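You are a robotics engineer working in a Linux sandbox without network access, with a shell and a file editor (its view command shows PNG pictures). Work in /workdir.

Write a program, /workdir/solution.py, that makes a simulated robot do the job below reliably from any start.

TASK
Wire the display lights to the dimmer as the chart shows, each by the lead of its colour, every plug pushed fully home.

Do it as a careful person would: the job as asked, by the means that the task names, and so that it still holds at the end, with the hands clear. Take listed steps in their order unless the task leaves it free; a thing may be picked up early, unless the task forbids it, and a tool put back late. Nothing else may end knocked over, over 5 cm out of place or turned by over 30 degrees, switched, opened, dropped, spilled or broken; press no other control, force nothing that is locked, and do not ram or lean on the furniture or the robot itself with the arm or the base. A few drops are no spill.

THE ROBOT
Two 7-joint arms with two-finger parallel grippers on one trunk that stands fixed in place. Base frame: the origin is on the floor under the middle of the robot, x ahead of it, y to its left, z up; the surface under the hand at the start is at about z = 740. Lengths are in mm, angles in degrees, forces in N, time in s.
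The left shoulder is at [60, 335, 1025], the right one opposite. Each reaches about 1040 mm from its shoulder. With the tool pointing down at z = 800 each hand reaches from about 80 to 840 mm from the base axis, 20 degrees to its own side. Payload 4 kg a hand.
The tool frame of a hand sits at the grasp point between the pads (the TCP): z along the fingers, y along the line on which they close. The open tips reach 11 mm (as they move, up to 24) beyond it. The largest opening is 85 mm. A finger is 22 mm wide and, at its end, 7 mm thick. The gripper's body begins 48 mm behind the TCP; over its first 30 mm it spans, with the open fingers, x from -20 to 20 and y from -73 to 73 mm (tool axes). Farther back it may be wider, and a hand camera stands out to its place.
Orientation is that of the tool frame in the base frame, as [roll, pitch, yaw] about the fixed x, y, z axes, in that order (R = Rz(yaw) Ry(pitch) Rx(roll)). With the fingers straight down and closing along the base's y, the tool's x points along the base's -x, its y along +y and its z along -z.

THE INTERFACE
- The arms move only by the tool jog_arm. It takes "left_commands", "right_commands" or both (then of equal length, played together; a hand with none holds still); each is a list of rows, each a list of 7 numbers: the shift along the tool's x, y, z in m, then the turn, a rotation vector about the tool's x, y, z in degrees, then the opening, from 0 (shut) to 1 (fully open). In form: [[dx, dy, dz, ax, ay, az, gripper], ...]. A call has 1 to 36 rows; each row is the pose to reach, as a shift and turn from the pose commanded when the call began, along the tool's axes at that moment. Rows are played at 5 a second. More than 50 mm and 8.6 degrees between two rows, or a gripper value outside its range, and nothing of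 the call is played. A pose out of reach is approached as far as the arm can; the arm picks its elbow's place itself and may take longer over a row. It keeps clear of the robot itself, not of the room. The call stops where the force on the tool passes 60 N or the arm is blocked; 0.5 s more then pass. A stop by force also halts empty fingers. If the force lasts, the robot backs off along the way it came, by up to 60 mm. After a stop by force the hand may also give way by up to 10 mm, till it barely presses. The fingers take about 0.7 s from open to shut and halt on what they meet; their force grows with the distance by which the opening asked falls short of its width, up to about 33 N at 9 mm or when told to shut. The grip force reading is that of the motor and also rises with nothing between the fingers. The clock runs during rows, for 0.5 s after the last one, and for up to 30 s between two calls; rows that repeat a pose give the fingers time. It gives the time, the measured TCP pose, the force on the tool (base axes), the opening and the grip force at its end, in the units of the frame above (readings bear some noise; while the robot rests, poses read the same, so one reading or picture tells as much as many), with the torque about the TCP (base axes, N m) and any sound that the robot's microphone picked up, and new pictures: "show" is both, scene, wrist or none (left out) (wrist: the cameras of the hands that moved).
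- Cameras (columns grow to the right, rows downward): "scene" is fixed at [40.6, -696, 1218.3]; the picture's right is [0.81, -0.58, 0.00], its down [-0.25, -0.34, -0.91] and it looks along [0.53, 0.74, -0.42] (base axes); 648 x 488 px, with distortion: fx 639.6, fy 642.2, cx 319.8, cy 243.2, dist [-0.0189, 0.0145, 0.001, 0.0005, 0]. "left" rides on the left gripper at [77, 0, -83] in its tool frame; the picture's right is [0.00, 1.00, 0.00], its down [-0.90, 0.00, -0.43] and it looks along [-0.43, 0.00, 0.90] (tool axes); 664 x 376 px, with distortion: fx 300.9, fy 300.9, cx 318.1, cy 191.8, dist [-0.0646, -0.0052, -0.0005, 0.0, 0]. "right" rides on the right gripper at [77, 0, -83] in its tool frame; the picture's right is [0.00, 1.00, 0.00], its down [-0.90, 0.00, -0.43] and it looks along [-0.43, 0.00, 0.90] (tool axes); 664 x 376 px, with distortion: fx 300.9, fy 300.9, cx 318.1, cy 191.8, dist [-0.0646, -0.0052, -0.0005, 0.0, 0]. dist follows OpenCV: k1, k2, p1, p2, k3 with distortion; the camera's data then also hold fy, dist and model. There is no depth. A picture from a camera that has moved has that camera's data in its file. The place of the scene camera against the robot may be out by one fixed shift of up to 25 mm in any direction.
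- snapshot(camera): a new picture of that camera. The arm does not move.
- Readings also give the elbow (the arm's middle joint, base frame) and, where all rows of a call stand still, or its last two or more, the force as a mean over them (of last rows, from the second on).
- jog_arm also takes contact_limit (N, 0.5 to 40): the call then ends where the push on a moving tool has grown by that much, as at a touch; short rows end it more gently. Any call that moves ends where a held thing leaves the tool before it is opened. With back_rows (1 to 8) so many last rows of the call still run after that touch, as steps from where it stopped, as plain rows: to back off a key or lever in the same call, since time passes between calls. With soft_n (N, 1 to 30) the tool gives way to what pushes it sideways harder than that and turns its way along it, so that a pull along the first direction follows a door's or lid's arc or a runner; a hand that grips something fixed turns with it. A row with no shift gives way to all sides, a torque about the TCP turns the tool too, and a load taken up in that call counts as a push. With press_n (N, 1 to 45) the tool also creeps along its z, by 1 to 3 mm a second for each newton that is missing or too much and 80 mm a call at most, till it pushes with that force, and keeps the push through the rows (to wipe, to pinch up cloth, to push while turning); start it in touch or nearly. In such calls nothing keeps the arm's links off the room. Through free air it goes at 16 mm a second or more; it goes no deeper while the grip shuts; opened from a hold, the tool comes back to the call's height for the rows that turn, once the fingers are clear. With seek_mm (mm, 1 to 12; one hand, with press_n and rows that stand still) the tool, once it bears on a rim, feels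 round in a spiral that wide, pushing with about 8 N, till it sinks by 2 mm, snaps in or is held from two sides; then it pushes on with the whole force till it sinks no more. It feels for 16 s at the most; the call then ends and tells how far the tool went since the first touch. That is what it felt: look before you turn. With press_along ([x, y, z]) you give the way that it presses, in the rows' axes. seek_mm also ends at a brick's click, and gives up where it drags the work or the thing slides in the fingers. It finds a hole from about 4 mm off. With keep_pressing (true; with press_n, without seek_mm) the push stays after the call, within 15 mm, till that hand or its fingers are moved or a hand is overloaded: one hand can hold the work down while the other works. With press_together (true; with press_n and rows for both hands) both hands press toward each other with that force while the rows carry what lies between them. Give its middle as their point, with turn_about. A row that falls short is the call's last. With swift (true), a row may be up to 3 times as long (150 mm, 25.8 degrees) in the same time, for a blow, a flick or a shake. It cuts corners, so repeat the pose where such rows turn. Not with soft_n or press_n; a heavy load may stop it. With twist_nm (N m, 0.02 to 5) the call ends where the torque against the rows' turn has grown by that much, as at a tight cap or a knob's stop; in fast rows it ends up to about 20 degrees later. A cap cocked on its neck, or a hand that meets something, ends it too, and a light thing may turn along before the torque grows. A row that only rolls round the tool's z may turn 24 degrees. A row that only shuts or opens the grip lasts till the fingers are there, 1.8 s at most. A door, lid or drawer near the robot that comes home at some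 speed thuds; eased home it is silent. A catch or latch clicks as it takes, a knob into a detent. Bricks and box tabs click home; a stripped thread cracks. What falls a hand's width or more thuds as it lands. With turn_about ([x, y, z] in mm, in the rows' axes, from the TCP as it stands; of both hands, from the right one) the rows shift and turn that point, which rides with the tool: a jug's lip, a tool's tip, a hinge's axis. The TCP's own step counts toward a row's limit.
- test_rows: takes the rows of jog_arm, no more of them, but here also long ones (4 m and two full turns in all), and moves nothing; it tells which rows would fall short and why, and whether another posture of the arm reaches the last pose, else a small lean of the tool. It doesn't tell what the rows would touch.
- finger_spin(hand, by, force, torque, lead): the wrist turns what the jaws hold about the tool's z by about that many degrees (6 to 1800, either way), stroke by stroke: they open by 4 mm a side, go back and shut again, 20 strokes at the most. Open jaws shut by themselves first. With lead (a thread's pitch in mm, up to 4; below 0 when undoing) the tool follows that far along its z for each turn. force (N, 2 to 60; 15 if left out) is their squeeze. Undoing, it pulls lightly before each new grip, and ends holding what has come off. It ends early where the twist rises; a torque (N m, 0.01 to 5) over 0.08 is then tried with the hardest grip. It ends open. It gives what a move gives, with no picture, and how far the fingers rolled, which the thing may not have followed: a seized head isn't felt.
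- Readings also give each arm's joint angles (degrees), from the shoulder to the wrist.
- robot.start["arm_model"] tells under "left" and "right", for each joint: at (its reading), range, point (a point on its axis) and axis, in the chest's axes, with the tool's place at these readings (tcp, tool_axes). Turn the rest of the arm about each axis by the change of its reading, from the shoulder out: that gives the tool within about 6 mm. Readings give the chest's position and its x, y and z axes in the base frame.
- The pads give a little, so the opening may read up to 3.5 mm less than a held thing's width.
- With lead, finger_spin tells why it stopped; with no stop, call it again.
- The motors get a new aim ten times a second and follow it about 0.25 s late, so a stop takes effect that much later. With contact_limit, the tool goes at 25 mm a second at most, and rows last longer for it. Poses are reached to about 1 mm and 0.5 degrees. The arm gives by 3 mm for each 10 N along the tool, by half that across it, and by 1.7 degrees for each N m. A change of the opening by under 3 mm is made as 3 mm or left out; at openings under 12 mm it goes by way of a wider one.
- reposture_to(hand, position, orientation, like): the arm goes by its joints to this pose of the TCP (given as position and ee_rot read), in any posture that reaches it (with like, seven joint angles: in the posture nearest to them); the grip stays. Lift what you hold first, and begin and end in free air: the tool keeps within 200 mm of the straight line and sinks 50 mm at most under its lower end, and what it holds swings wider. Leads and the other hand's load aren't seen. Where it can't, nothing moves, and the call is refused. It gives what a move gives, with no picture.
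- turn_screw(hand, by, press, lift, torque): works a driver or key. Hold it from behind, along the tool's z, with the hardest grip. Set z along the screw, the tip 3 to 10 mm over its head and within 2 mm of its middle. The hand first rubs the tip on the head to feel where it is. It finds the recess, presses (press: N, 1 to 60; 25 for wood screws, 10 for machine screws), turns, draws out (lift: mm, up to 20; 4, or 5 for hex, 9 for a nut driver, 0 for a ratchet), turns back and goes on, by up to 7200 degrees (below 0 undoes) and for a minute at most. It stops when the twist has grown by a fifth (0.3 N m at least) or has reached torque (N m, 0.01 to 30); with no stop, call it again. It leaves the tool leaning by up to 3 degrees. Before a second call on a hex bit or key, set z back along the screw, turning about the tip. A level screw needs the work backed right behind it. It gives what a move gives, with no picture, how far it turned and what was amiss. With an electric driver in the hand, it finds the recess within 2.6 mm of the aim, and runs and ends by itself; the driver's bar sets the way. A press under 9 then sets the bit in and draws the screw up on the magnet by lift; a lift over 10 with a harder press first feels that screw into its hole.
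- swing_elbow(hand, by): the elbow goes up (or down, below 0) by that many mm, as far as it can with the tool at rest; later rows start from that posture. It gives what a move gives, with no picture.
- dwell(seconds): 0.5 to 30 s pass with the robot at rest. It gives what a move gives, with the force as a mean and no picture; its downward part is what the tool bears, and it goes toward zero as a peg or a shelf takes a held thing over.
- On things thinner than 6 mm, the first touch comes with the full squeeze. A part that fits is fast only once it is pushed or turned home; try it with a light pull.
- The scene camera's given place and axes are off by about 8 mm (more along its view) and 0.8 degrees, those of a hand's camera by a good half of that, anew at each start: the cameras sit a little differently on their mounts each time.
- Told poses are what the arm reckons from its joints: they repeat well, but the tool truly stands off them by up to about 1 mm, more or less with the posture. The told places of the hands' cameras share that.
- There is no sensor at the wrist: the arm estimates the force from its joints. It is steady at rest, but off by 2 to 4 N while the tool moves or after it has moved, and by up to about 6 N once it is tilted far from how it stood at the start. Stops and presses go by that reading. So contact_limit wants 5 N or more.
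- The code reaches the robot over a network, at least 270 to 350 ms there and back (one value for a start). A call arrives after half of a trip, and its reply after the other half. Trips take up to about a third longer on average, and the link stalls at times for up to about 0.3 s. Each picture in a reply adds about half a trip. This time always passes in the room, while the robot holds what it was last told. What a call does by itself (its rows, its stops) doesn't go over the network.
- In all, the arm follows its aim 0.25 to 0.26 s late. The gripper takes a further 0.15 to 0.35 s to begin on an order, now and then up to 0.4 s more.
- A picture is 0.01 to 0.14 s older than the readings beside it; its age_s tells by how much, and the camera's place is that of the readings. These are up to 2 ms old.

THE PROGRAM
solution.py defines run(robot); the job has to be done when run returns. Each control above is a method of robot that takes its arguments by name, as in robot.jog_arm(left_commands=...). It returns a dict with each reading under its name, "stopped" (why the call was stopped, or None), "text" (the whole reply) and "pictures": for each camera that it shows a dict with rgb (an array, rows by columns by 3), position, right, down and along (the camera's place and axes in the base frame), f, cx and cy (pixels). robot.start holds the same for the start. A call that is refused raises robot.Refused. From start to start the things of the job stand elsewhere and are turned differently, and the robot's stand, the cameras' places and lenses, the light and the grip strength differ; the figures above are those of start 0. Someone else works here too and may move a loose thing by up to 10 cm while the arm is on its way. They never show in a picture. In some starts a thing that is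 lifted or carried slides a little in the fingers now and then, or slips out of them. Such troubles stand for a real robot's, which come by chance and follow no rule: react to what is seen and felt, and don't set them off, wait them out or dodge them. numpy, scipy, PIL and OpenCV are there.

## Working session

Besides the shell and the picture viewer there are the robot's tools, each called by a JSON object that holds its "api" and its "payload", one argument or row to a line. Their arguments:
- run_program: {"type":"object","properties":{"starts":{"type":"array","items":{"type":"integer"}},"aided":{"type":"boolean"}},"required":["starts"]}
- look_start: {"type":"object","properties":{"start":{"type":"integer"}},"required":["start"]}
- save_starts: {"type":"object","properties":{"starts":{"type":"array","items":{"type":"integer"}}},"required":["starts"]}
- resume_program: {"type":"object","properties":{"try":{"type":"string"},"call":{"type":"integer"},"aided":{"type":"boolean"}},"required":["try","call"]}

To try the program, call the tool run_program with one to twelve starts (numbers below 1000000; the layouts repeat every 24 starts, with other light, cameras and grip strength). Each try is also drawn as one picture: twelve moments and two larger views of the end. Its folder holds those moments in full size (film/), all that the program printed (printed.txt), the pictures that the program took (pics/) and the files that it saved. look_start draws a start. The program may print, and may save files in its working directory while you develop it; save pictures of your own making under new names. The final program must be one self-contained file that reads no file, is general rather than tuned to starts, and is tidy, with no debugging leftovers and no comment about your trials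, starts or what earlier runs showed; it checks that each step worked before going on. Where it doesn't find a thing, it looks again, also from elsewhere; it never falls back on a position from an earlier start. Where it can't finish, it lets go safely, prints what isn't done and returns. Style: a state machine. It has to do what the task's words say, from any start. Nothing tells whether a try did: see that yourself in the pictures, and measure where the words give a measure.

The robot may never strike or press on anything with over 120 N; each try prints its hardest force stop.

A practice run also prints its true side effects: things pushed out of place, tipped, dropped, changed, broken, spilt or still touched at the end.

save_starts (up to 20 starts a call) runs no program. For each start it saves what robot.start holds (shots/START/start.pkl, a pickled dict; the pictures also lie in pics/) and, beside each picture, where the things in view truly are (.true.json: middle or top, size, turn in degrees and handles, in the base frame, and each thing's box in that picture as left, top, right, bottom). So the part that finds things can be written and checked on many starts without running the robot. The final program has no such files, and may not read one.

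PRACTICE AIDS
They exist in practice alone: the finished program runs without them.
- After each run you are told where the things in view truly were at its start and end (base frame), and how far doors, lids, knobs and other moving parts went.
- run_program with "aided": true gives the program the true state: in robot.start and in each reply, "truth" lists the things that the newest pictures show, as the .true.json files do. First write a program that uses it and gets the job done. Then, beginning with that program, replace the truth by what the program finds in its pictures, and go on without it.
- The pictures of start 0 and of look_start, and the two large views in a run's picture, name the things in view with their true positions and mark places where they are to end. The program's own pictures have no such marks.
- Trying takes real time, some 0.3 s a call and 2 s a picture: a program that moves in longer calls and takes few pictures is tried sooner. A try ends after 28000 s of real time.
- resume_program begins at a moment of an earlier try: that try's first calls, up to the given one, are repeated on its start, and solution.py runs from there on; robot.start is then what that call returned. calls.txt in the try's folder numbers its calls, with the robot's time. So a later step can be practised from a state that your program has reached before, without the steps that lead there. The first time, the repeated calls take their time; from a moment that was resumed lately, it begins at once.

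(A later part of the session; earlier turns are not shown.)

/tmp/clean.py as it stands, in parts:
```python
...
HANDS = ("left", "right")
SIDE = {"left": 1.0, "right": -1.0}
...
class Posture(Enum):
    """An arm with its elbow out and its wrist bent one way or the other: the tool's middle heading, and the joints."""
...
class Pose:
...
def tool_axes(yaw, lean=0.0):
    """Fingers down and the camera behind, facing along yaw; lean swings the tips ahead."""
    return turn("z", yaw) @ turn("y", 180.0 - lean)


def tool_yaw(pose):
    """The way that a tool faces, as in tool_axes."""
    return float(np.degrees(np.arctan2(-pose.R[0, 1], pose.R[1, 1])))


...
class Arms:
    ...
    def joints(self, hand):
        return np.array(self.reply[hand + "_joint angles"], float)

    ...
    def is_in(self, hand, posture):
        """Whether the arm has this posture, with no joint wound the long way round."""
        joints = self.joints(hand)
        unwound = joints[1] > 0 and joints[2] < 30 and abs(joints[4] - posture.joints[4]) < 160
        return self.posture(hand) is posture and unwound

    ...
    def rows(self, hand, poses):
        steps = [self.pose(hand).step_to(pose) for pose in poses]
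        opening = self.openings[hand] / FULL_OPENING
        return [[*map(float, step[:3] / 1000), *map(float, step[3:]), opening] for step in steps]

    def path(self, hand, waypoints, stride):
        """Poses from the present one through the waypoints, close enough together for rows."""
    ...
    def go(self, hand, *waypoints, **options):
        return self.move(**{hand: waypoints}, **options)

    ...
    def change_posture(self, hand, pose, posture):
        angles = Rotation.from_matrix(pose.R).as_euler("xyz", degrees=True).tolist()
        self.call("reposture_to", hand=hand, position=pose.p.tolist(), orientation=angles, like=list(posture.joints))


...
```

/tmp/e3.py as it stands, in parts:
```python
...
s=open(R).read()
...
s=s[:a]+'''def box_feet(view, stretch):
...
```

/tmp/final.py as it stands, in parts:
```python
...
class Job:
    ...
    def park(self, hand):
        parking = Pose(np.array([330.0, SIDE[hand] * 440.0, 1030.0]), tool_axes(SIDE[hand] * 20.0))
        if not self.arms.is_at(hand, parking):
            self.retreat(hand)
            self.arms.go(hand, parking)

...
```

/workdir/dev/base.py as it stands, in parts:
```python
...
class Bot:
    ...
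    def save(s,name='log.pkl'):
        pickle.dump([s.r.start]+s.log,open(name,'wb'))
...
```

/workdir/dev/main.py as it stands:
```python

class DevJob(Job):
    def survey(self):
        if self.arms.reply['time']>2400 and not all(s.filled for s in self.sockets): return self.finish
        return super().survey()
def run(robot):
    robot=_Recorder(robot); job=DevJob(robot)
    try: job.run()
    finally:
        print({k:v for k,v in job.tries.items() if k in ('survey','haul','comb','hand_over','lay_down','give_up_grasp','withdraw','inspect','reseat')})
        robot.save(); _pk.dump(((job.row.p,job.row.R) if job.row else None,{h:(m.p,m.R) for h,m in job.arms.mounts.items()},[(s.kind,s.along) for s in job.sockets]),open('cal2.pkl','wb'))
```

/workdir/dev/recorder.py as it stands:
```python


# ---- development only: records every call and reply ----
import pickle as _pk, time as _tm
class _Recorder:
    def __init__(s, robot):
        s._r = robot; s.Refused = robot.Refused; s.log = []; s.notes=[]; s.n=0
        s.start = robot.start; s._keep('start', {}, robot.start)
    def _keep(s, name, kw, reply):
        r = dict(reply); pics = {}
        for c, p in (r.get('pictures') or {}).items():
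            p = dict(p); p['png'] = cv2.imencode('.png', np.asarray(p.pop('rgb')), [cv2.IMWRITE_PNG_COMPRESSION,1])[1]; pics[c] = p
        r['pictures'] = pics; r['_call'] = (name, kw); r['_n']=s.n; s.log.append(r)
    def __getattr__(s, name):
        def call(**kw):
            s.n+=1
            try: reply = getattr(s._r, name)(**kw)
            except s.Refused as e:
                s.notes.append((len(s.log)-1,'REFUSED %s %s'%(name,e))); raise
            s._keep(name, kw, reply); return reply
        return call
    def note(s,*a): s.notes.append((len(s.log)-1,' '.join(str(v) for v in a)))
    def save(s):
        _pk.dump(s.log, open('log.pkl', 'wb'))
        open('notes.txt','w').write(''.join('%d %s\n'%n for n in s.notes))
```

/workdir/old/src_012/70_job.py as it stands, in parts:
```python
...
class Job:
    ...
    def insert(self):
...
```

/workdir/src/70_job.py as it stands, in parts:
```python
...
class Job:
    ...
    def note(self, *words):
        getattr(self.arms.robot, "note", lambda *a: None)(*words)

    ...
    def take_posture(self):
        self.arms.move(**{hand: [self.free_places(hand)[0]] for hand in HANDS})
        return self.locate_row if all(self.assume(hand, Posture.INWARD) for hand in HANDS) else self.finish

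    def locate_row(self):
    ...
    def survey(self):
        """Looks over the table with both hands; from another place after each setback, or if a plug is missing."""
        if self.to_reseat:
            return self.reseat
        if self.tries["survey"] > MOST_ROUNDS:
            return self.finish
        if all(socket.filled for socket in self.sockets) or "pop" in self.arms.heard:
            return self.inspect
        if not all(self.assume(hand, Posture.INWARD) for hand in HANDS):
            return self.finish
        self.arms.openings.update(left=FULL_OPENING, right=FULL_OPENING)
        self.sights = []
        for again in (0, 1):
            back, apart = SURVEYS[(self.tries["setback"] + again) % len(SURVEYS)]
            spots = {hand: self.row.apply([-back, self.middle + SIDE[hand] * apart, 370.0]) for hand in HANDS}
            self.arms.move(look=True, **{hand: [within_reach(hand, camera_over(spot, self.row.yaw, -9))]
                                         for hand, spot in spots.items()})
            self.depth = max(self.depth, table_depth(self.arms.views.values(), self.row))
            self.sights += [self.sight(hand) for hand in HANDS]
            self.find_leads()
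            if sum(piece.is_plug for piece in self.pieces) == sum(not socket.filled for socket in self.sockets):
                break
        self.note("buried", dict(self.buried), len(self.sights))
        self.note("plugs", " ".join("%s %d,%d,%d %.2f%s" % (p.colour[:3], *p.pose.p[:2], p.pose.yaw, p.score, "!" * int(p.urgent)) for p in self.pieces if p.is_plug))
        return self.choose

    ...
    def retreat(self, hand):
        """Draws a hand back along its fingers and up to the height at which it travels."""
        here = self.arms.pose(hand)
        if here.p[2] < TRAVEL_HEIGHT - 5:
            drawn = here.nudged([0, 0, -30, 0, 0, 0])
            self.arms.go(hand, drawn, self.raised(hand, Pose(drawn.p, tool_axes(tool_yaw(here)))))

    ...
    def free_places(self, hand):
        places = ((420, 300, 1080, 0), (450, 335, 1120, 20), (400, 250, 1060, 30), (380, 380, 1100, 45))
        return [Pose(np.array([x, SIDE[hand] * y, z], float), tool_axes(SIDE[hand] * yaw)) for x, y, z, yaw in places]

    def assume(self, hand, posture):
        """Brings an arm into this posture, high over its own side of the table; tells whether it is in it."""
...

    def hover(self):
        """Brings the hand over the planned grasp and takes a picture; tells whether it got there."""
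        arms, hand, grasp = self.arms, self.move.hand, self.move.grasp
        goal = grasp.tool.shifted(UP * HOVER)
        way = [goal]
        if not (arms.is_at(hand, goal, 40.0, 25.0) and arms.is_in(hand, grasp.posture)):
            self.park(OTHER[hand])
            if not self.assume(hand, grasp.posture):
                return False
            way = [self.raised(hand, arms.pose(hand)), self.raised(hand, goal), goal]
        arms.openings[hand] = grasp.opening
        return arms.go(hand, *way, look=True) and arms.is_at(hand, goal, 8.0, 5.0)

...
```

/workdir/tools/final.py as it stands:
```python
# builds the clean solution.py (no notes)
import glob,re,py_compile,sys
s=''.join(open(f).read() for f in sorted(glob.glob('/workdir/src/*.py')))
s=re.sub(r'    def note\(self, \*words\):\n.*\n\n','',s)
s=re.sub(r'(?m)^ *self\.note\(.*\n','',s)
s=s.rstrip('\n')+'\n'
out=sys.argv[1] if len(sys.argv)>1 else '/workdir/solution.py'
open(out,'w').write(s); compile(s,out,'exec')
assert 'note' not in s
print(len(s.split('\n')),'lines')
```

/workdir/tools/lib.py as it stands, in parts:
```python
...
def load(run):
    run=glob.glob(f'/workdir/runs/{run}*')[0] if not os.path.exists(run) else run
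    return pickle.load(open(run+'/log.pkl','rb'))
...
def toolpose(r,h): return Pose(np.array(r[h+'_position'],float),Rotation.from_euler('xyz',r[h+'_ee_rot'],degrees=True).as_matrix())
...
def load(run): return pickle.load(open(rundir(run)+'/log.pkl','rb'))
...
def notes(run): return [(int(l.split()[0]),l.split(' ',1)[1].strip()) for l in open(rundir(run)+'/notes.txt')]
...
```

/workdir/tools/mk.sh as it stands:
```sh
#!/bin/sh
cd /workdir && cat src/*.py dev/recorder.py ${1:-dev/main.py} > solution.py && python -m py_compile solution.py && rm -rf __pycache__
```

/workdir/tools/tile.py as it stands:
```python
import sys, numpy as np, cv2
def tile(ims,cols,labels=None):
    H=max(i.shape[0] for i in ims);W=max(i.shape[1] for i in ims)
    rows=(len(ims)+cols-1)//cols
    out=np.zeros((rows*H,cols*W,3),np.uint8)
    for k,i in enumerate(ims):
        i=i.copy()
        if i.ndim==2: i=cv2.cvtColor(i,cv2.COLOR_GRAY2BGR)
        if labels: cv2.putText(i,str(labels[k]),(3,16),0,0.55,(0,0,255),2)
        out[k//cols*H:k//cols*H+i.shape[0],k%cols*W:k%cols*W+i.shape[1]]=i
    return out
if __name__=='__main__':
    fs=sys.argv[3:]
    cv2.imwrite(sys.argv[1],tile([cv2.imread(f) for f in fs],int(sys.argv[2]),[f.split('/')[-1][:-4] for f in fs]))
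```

View /workdir/runs/038_start341/film.png

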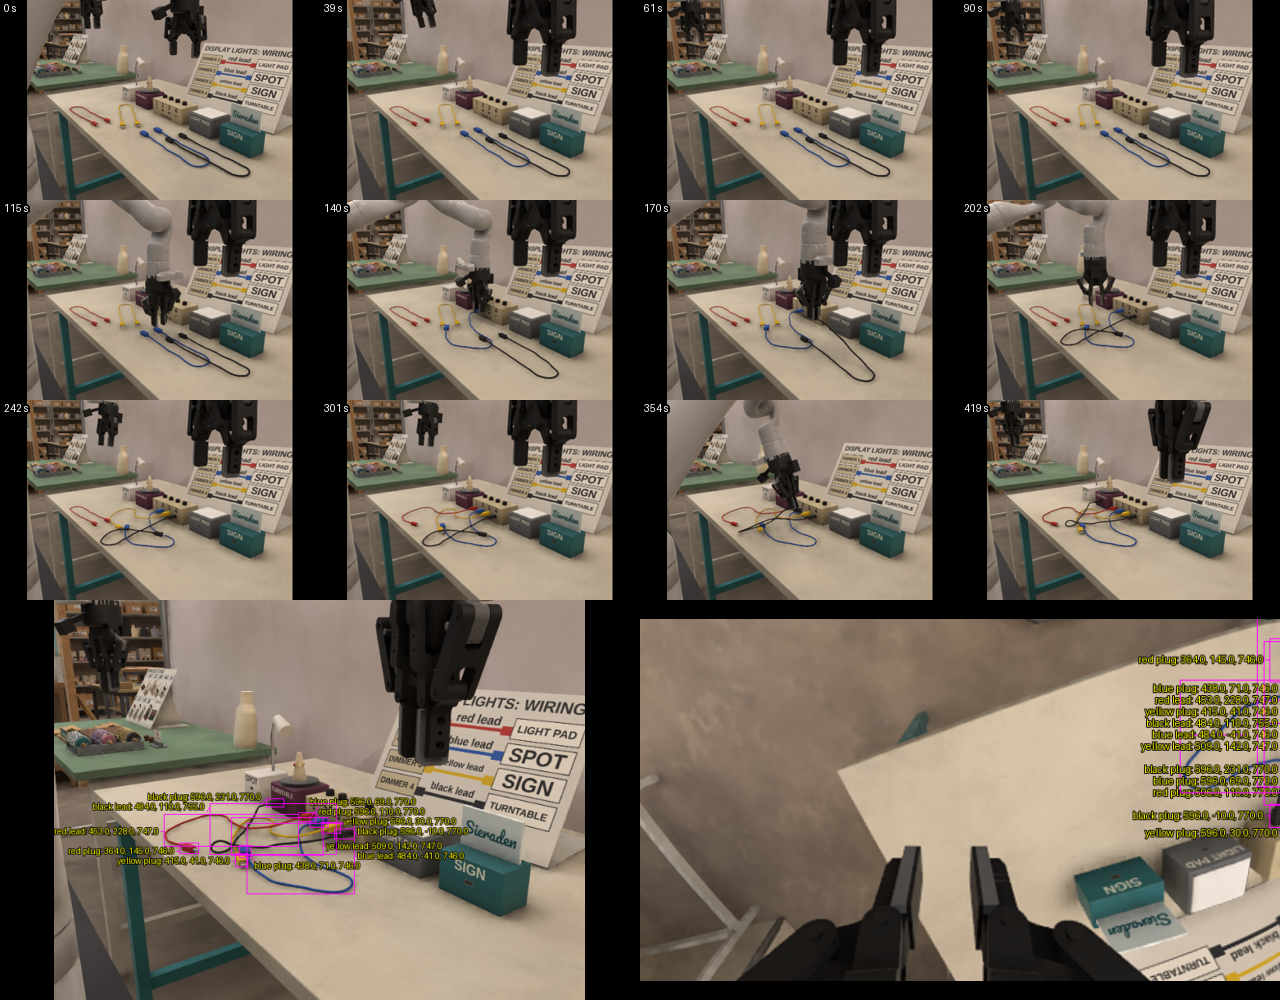

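```bash
cd /workdir && cat > dev/t_refuse.py <<'E'

def run(robot):
    robot=_Recorder(robot); job=Job(robot); arms=job.arms; h='right'
    print('at',arms.pose(h).p.round(),round(tool_yaw(arms.pose(h))),arms.joints(h),arms.reply['right_elbow'],'left',arms.pose('left').p.round(),arms.joints('left'))
    print([ (j['range']) for j in robot.start.get('arm_model',{}).get('right',{}).get('joints',[])] if isinstance(robot.start.get('arm_model',{}).get('right'),dict) else robot.start.get('arm_model'))
    for pose in job.free_places(h):
        job.retreat(h); ok=arms.go(h,pose); print('went',ok,arms.pose(h).p.round(),round(tool_yaw(arms.pose(h))),arms.joints(h),arms.reply['right_elbow'])
        arms.change_posture(h,pose,Posture.INWARD); print('  ->',arms.joints(h),arms.is_in(h,Posture.INWARD),robot.notes[-1:] )
        if arms.is_in(h,Posture.INWARD): break
E
tools/mk.sh dev/t_refuse.py; python - <<'E'
import pickle,glob
f=sorted(glob.glob('/workdir/shots/*/start.pkl'))[0]; s=pickle.load(open(f,'rb')); m=s['arm_model']['right']
print(type(m), m if not isinstance(m,dict) else {k:(v if k!='joints' else [j['range'] for j in v]) for k,v in m.items()})
E
```

```text
<class 'dict'> {'at': [-32.66, 20.94, -72.9, 88.1, 20.04, 85.68, 139.33], 'range': [[-175.0, 175.0], [-126.0, 126.0], [-175.0, 175.0], [2.0, 145.0], [-175.0, 175.0], [-117.0, 117.0], [-175.0, 175.0]], 'point': [[60.0, -330.0, -128.4], [57.1, -334.5, 0.0], [117.0, -380.5, 196.5], [176.5, -416.4, 395.1], [330.4, -276.3, 381.9], [410.4, -207.3, 374.1], [410.5, -207.1, 206.6]], 'axis': [[0.0, 0.0, 1.0], [0.5396, 0.8419, 0.0], [-0.3009, 0.1929, -0.9339], [-0.5929, 0.7292, 0.3416], [-0.7565, -0.6498, 0.074], [-0.6516, 0.7586, -0.0002], [-0.0011, -0.0007, 1.0]], 'slides': [False, False, False, False, False, False, False],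 'tcp': [410.6, -207.0, 64.6], 'tool_axes': [[-1.0, 0.0001, -0.0011], [0.0001, 1.0, 0.0007], [0.0011, 0.0007, -1.0]]}
```

{"api": "resume_program", "payload": {
  "try": "038_start341",
  "call": 115
}}

```text
start 341: the program ran to its end; ended at 411 s after 2 calls; force stops 0; side effects: none; picture: runs/039_start341/film.png
truly, at the start (base frame, mm): red lead middle [378.0, 291.0, 743.0]; red plug middle [365.0, 146.0, 746.0], turned -175.0 degrees; red plug middle [417.0, 151.0, 746.0], turned -175.0 degrees; blue lead middle [491.0, -174.0, 743.0]; blue plug middle [464.0, -31.0, 746.0], turned 1.0 degrees; blue plug middle [516.0, -33.0, 746.0], turned 1.0 degrees; yellow lead middle [523.0, 201.0, 743.0]; yellow plug middle [443.0, 81.0, 746.0], turned 157.0 degrees; yellow plug middle [491.0, 60.0, 746.0], turned 157.0 degrees; black lead middle [532.0, -259.0, 743.0]; black plug middle [501.0, -117.0, 746.0], turned 0.0 degrees; black plug middle [553.0, -117.0, 746.0], turned 2.0 degrees; wiring chart middle [874.0, -55.0, 873.0], turned -84.0 degrees
truly, at the end (base frame, mm): red lead middle [453.0, 228.0, 747.0]; red plug middle [364.0, 145.0, 746.0], turned -162.0 degrees; red plug middle [596.0, 110.0, 770.0], turned -90.0 degrees; blue lead middle [484.0, -41.0, 746.0]; blue plug middle [438.0, 71.0, 746.0], turned -18.0 degrees; blue plug middle [596.0, 69.0, 770.0], turned -89.0 degrees; yellow lead middle [509.0, 142.0, 747.0]; yellow plug middle [415.0, 41.0, 746.0], turned 165.0 degrees; yellow plug middle [596.0, 30.0, 770.0], turned -90.0 degrees; black lead middle [484.0, 110.0, 755.0]; black plug middle [596.0, 231.0, 770.0], turned -92.0 degrees; black plug middle [596.0, -10.0, 770.0], turned -91.0 degrees
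at [507. 164. 965.] 0 [  37.6   62.7  -54.2   28.9 -133.1  -98.6  -60.8] [359.1, -109.0, 1221.9] left [ 420.  300. 1080.] [-51.6  24.7 -82.3  91.1  24.6  86.  148. ]
[]
went True [ 418. -300. 1079.] 0 [ -52.9   27.2  -86.7   91.6 -153.   -86.9  -35.2] [164.1, -486.0, 1401.9]
  -> [ -48.1   17.8  -69.8   91.3 -163.3  -82.8  -22.8] True []
```

```bash
cd /workdir && cat > dev/t_refuse.py <<'E'

def run(robot):
    robot=_Recorder(robot); job=Job(robot); arms=job.arms; h='left'
    print('at',arms.pose(h).p.round(),round(tool_yaw(arms.pose(h))),arms.joints(h),'right',arms.pose('right').p.round(),arms.reply['right_elbow'])
    for k in range(2):
        for pose in job.free_places(h)[:2]:
            n=len(robot.notes); job.retreat(h); ok=arms.go(h,pose); print('went',ok,arms.pose(h).p.round(),round(tool_yaw(arms.pose(h))),arms.joints(h))
            arms.change_posture(h,pose,Posture.INWARD); print('  ->',arms.joints(h),arms.is_in(h,Posture.INWARD),robot.notes[n:] )
            if arms.is_in(h,Posture.INWARD): return
        print('parking the right hand'); job.park('right')
E
tools/mk.sh dev/t_refuse.py; grep -h REFUSED runs/0[23]*/notes.txt | cut -d' ' -f2- | cut -c1-160 | sort | uniq -c | sort -rn | head
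```

```text
     41 REFUSED reposture_to it found no way there; nothing moved
      4 REFUSED jog_arm row 1 steps farther than a row can; nothing moved
```

{"api": "resume_program", "payload": {
  "try": "038_start341",
  "call": 115
}}

```text
start 341: the program ran to its end; ended at 426 s after 4 calls; force stops 0; side effects: none; picture: runs/040_start341/film.png
truly, at the start (base frame, mm): red lead middle [378.0, 291.0, 743.0]; red plug middle [365.0, 146.0, 746.0], turned -175.0 degrees; red plug middle [417.0, 151.0, 746.0], turned -175.0 degrees; blue lead middle [491.0, -174.0, 743.0]; blue plug middle [464.0, -31.0, 746.0], turned 1.0 degrees; blue plug middle [516.0, -33.0, 746.0], turned 1.0 degrees; yellow lead middle [523.0, 201.0, 743.0]; yellow plug middle [443.0, 81.0, 746.0], turned 157.0 degrees; yellow plug middle [491.0, 60.0, 746.0], turned 157.0 degrees; black lead middle [532.0, -259.0, 743.0]; black plug middle [501.0, -117.0, 746.0], turned 0.0 degrees; black plug middle [553.0, -117.0, 746.0], turned 2.0 degrees; wiring chart middle [874.0, -55.0, 873.0], turned -84.0 degrees
truly, at the end (base frame, mm): red lead middle [453.0, 228.0, 747.0]; red plug middle [364.0, 145.0, 746.0], turned -162.0 degrees; red plug middle [596.0, 110.0, 770.0], turned -90.0 degrees; blue lead middle [484.0, -41.0, 746.0]; blue plug middle [438.0, 71.0, 746.0], turned -18.0 degrees; blue plug middle [596.0, 69.0, 770.0], turned -89.0 degrees; yellow lead middle [509.0, 142.0, 747.0]; yellow plug middle [415.0, 41.0, 746.0], turned 165.0 degrees; yellow plug middle [596.0, 30.0, 770.0], turned -90.0 degrees; black lead middle [484.0, 110.0, 755.0]; black plug middle [596.0, 231.0, 770.0], turned -92.0 degrees; black plug middle [596.0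, -10.0, 770.0], turned -91.0 degrees; wiring chart middle [874.0, -55.0, 873.0], turned -84.0 degrees
at [ 420.  300. 1080.] 0 [-51.6  24.7 -82.3  91.1  24.6  86.  148. ] right [507. 164. 965.] [359.1, -109.0, 1221.9]
went True [ 420.  300. 1080.] 0 [-52.3  24.9 -82.8  91.2  24.4  85.7 148.6]
  -> [-52.3  24.9 -82.8  91.2  24.4  85.7 148.6] False [(1, 'REFUSED reposture_to it found no way there; nothing moved')]
went True [ 450.  334. 1120.] 20 [-48.7  24.2 -74.3  80.   23.3  92.7 137.3]
  -> [ -43.    19.1  -60.9   79.8 -163.2  -90.8  -36. ] True []
```

```bash
cd /workdir && cat > tools/t_refuse.py <<'E'
import sys; sys.path.insert(0,'/workdir/tools')
from lib import *
from collections import Counter
C=Counter(); rows=[]
for d in sorted(sum([glob.glob(f'/workdir/runs/{r}*') for r in sys.argv[1:]],[])):
    if not os.path.exists(d+'/log.pkl'): continue
    run=os.path.basename(d); L=load(run); N=notes(run)
    ev=[(k,'R') for k,t in N if t.startswith('REFUSED reposture')]+[(k-1,'ok') for k,r in enumerate(L) if r['_call'][0]=='reposture_to']
    for k,res in sorted(ev):
        r=L[k]
        if res=='ok': h=L[k+1]['_call'][1]['hand']
        else:
            kw=r['_call'][1]; hs=[h for h in ('left','right') if h+'_commands' in kw]; h=hs[0] if len(hs)==1 else '?'
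        if h=='?': print(run,k,'?'); continue
        p=toolpose(r,h).p; o=toolpose(r,'left' if h=='right' else 'right').p; j=np.array(r[h+'_joint angles'])
        C[(h,int(round(p[0],-1)),'I>O' if j[5]<0 else 'O>I',res)]+=1
        rows.append((run,k,res,h,p,o,j))
for k in sorted(C): print(k,C[k])
import pickle; pickle.dump(rows,open('/tmp/rep.pkl','wb'))
for run,k,res,h,p,o,j in rows:
    if res=='R': print(run,k,h[0],p.round()[0],'other',o.round(),j.round())
for d in sorted(glob.glob('/workdir/runs/0[23]*/notes.txt')):
    for l in open(d):
        if 'REFUSED jog' in l: print(d,l.strip()[:50])
E
python tools/t_refuse.py 02 03 2>&1 | cut -c1-130 | head -80
```

```text
('left', 400, 'I>O', 'ok') 5
('left', 420, 'I>O', 'R') 11
('left', 420, 'I>O', 'ok') 40
('left', 420, 'O>I', 'R') 3
('left', 420, 'O>I', 'ok') 172
('left', 440, 'I>O', 'ok') 1
('left', 450, 'I>O', 'R') 5
('left', 450, 'I>O', 'ok') 6
('left', 450, 'O>I', 'ok') 3
('left', 490, 'I>O', 'ok') 1
('right', 380, 'O>I', 'R') 1
('right', 400, 'I>O', 'ok') 1
('right', 400, 'O>I', 'R') 1
('right', 400, 'O>I', 'ok') 2
('right', 420, 'I>O', 'R') 5
('right', 420, 'I>O', 'ok') 33
('right', 420, 'O>I', 'R') 9
('right', 420, 'O>I', 'ok') 169
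('right', 450, 'I>O', 'R') 1
('right', 450, 'I>O', 'ok') 4
('right', 450, 'O>I', 'R') 3
('right', 450, 'O>I', 'ok') 6
021_start54 227 l 420.0 other [ 330. -439. 1030.] [ -52.   25.  -83.   91. -155.  -86.  -32.]
021_start54 254 l 420.0 other [ 330. -440. 1030.] [-51.  24. -81.  91.  24.  86. 149.]
021_start66 119 r 420.0 other [ 329.  438. 1029.] [ -52.   26.  -85.   91. -154.  -86.  -34.]
029_start21 257 r 419.0 other [ 329.  439. 1030.] [-51.  22. -78.  91.  21.  84. 152.]
029_start6 155 l 420.0 other [ 330. -440. 1029.] [ -50.   20.  -74.   91. -161.  -84.  -26.]
029_start6 156 l 450.0 other [ 330. -440. 1029.] [ -46.   21.  -66.   80. -161.  -91.  -38.]
029_start99 185 l 420.0 other [ 332. -442. 1030.] [ -44.   15.  -62.   91. -167.  -82.  -19.]
029_start99 207 r 421.0 other [ 330.  439. 1029.] [ -52.   27.  -86.   91. -153.  -87.  -35.]
029_start99 225 r 420.0 other [ 330.  439. 1029.] [-29.  10. -40.  92.   7.  81. 168.]
029_start99 226 r 451.0 other [ 330.  439. 1029.] [-28.  14. -36.  80.   8.  89. 153.]
031_start147 70 l 419.0 other [ 329. -439. 1031.] [ -50.   19.  -73.   92. -162.  -83.  -25.]
031_start147 89 l 419.0 other [503. -13. 965.] [-52.  25. -83.  91.  25.  86. 148.]
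031_start159 186 l 420.0 other [ 329. -440. 1030.] [ -53.   26.  -85.   91. -154.  -87.  -34.]
031_start162 150 r 419.0 other [ 329.  439. 1030.] [ -52.   30.  -90.   92. -150.  -89.  -39.]
031_start166 225 r 420.0 other [ 332.  441. 1031.] [-20.   9. -29.  92.   4.  80. 171.]
032_start169 123 l 420.0 other [ 330. -440. 1030.] [ -52.   30.  -90.   91. -150.  -89.  -38.]
032_start169 124 l 450.0 other [ 330. -440. 1030.] [ -50.   28.  -81.   80. -152.  -95.  -48.]
032_start171 70 l 420.0 other [ 330. -440. 1030.] [ -50.   20.  -74.   91. -161.  -84.  -26.]
032_start171 89 l 420.0 other [499. -23. 965.] [-52.  25. -83.  91.  25.  86. 147.]
032_start171 220 r 421.0 other [ 328.  440. 1030.] [-48.  19. -71.  91.  18.  83. 156.]
032_start171 221 r 450.0 other [ 328.  440. 1030.] [-44.  20. -63.  80.  18.  91. 143.]
032_start171 243 r 420.0 other [ 329.  439. 1030.] [-48.  17. -68.  92.  16.  82. 158.]
032_start174 155 l 420.0 other [ 330. -439. 1030.] [ -50.   20.  -74.   91. -161.  -84.  -26.]
032_start174 156 l 450.0 other [ 330. -439. 1030.] [ -46.   21.  -66.   80. -161.  -92.  -38.]
033_start189 56 r 420.0 other [ 331.  440. 1031.] [-45.  15. -63.  91.  14.  82. 160.]
033_start193 141 l 420.0 other [ 329. -439. 1029.] [ -50.   19.  -73.   91. -162.  -83.  -25.]
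033_start193 142 l 450.0 other [ 329. -439. 1029.] [ -45.   21.  -65.   80. -161.  -92.  -38.]
033_start195 70 l 420.0 other [ 331. -440. 1030.] [ -48.   18.  -70.   91. -163.  -83.  -23.]
033_start198 155 l 420.0 other [ 332. -441. 1030.] [ -49.   20.  -74.   91. -161.  -84.  -26.]
033_start198 156 l 450.0 other [ 332. -441. 1030.] [ -46.   20.  -66.   80. -161.  -91.  -38.]
035_start213 92 r 420.0 other [ 328.  439. 1030.] [-49.  19. -72.  92.  18.  83. 156.]
035_start213 133 r 420.0 other [ 329.  439. 1031.] [-46.  18. -68.  91.  16.  83. 157.]
035_start219 148 r 422.0 other [ 330.  440. 1030.] [-45.  16. -64.  91.  15.  82. 160.]
035_start219 149 r 450.0 other [ 330.  440. 1030.] [-42.  18. -58.  80.  15.  90. 146.]
035_start219 150 r 399.0 other [ 330.  440. 1030.] [-35.  12. -58.  96.  11.  77. 125.]
035_start219 151 r 379.0 other [ 330.  440. 1030.] [-54.   4. -48.  94.   3.  84. 141.]
036_start249 178 r 419.0 other [ 329.  439. 1030.] [ -51.   22.  -79.   91. -158.  -85.  -29.]
036_start251 296 r 421.0 other [ 329.  440. 1030.] [ -52.   27.  -86.   91. -153.  -87.  -35.]
036_start251 297 r 449.0 other [ 329.  440. 1030.] [ -50.   26.  -78.   80. -154.  -94.  -46.]
/workdir/runs/029_start19/notes.txt 71 REFUSED jog_arm row 1 steps farther than a row 
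/workdir/runs/034_start213/notes.txt 37 REFUSED jog_arm row 1 steps farther than a row 
/workdir/runs/035_start213/notes.txt 37 REFUSED jog_arm row 1 steps farther than a row 
/workdir/runs/036_start237/notes.txt 55 REFUSED jog_arm row 1 steps farther than a row 
```

```bash
cd /workdir && python - <<'E'
p='src/70_job.py'; s=open(p).read()
def sub(old,new):
    global s
    assert s.count(old)==1,old; s=s.replace(old,new)
sub('''        return self.locate_row if all(self.assume(hand, Posture.INWARD) for hand in HANDS) else self.finish
''','''        self.bend_wrists()
        return self.locate_row
''')
sub('''        if not all(self.assume(hand, Posture.INWARD) for hand in HANDS):
            return self.finish
        self.arms.openings''','''        self.bend_wrists()
        self.arms.openings''')
sub('''        return [Pose(np.array([x, SIDE[hand] * y, z], float), tool_axes(SIDE[hand] * yaw)) for x, y, z, yaw in places]
''','''        return [Pose(np.array([x, SIDE[hand] * y, z + rise]), tool_axes(SIDE[hand] * yaw))
                for rise in (0.0, -20.0, 20.0) for x, y, z, yaw in places]
''')
sub('''    def hover(self):
''','''    def bend_wrists(self):
        """Brings both arms into the posture that suits most work. An arm that finds no way there looks on as it is."""
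        for hand in HANDS:
            self.assume(hand, Posture.INWARD)

    def hover(self):
''')
open(p,'w').write(s)
E
cat > dev/t_stuck.py <<'E'

class StuckArms(Arms):
    left_to_fail=0; mode=0
    def change_posture(self,hand,pose,posture):
        if self.left_to_fail>0 and posture is Posture.INWARD:
            self.left_to_fail-=1; self.robot.note('MISCHIEF refused',hand); return
        super().change_posture(hand,pose,posture)
class DevJob(Job):
    def __init__(self,robot):
        super().__init__(robot); self.arms=StuckArms(robot)
        self.arms.mode=int(np.asarray(robot.start['pictures']['scene']['rgb']).sum())%3
        if self.arms.mode==0: self.arms.left_to_fail=24
    def survey(self):
        if self.arms.mode and self.tries['survey']==3:
            self.assume(HANDS[self.arms.mode-1],Posture.OUTWARD); self.arms.left_to_fail=36
        if self.arms.reply['time']>2400 and not all(s.filled for s in self.sockets): return self.finish
        return super().survey()
def run(robot):
    robot=_Recorder(robot); job=DevJob(robot)
    try: job.run()
    finally:
        print('mode',job.arms.mode,job.arms.left_to_fail,{k:v for k,v in job.tries.items() if k in ('measure_sockets','read_chart','survey','haul','comb','hand_over','lay_down','give_up_grasp','withdraw','inspect','reseat')})
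        robot.save(); _pk.dump(((job.row.p,job.row.R) if job.row else None,{h:(m.p,m.R) for h,m in job.arms.mounts.items()},[(s.kind,s.along) for s in job.sockets]),open('cal2.pkl','wb'))
E
tools/mk.sh dev/t_stuck.py
```

```text
(no output)
```

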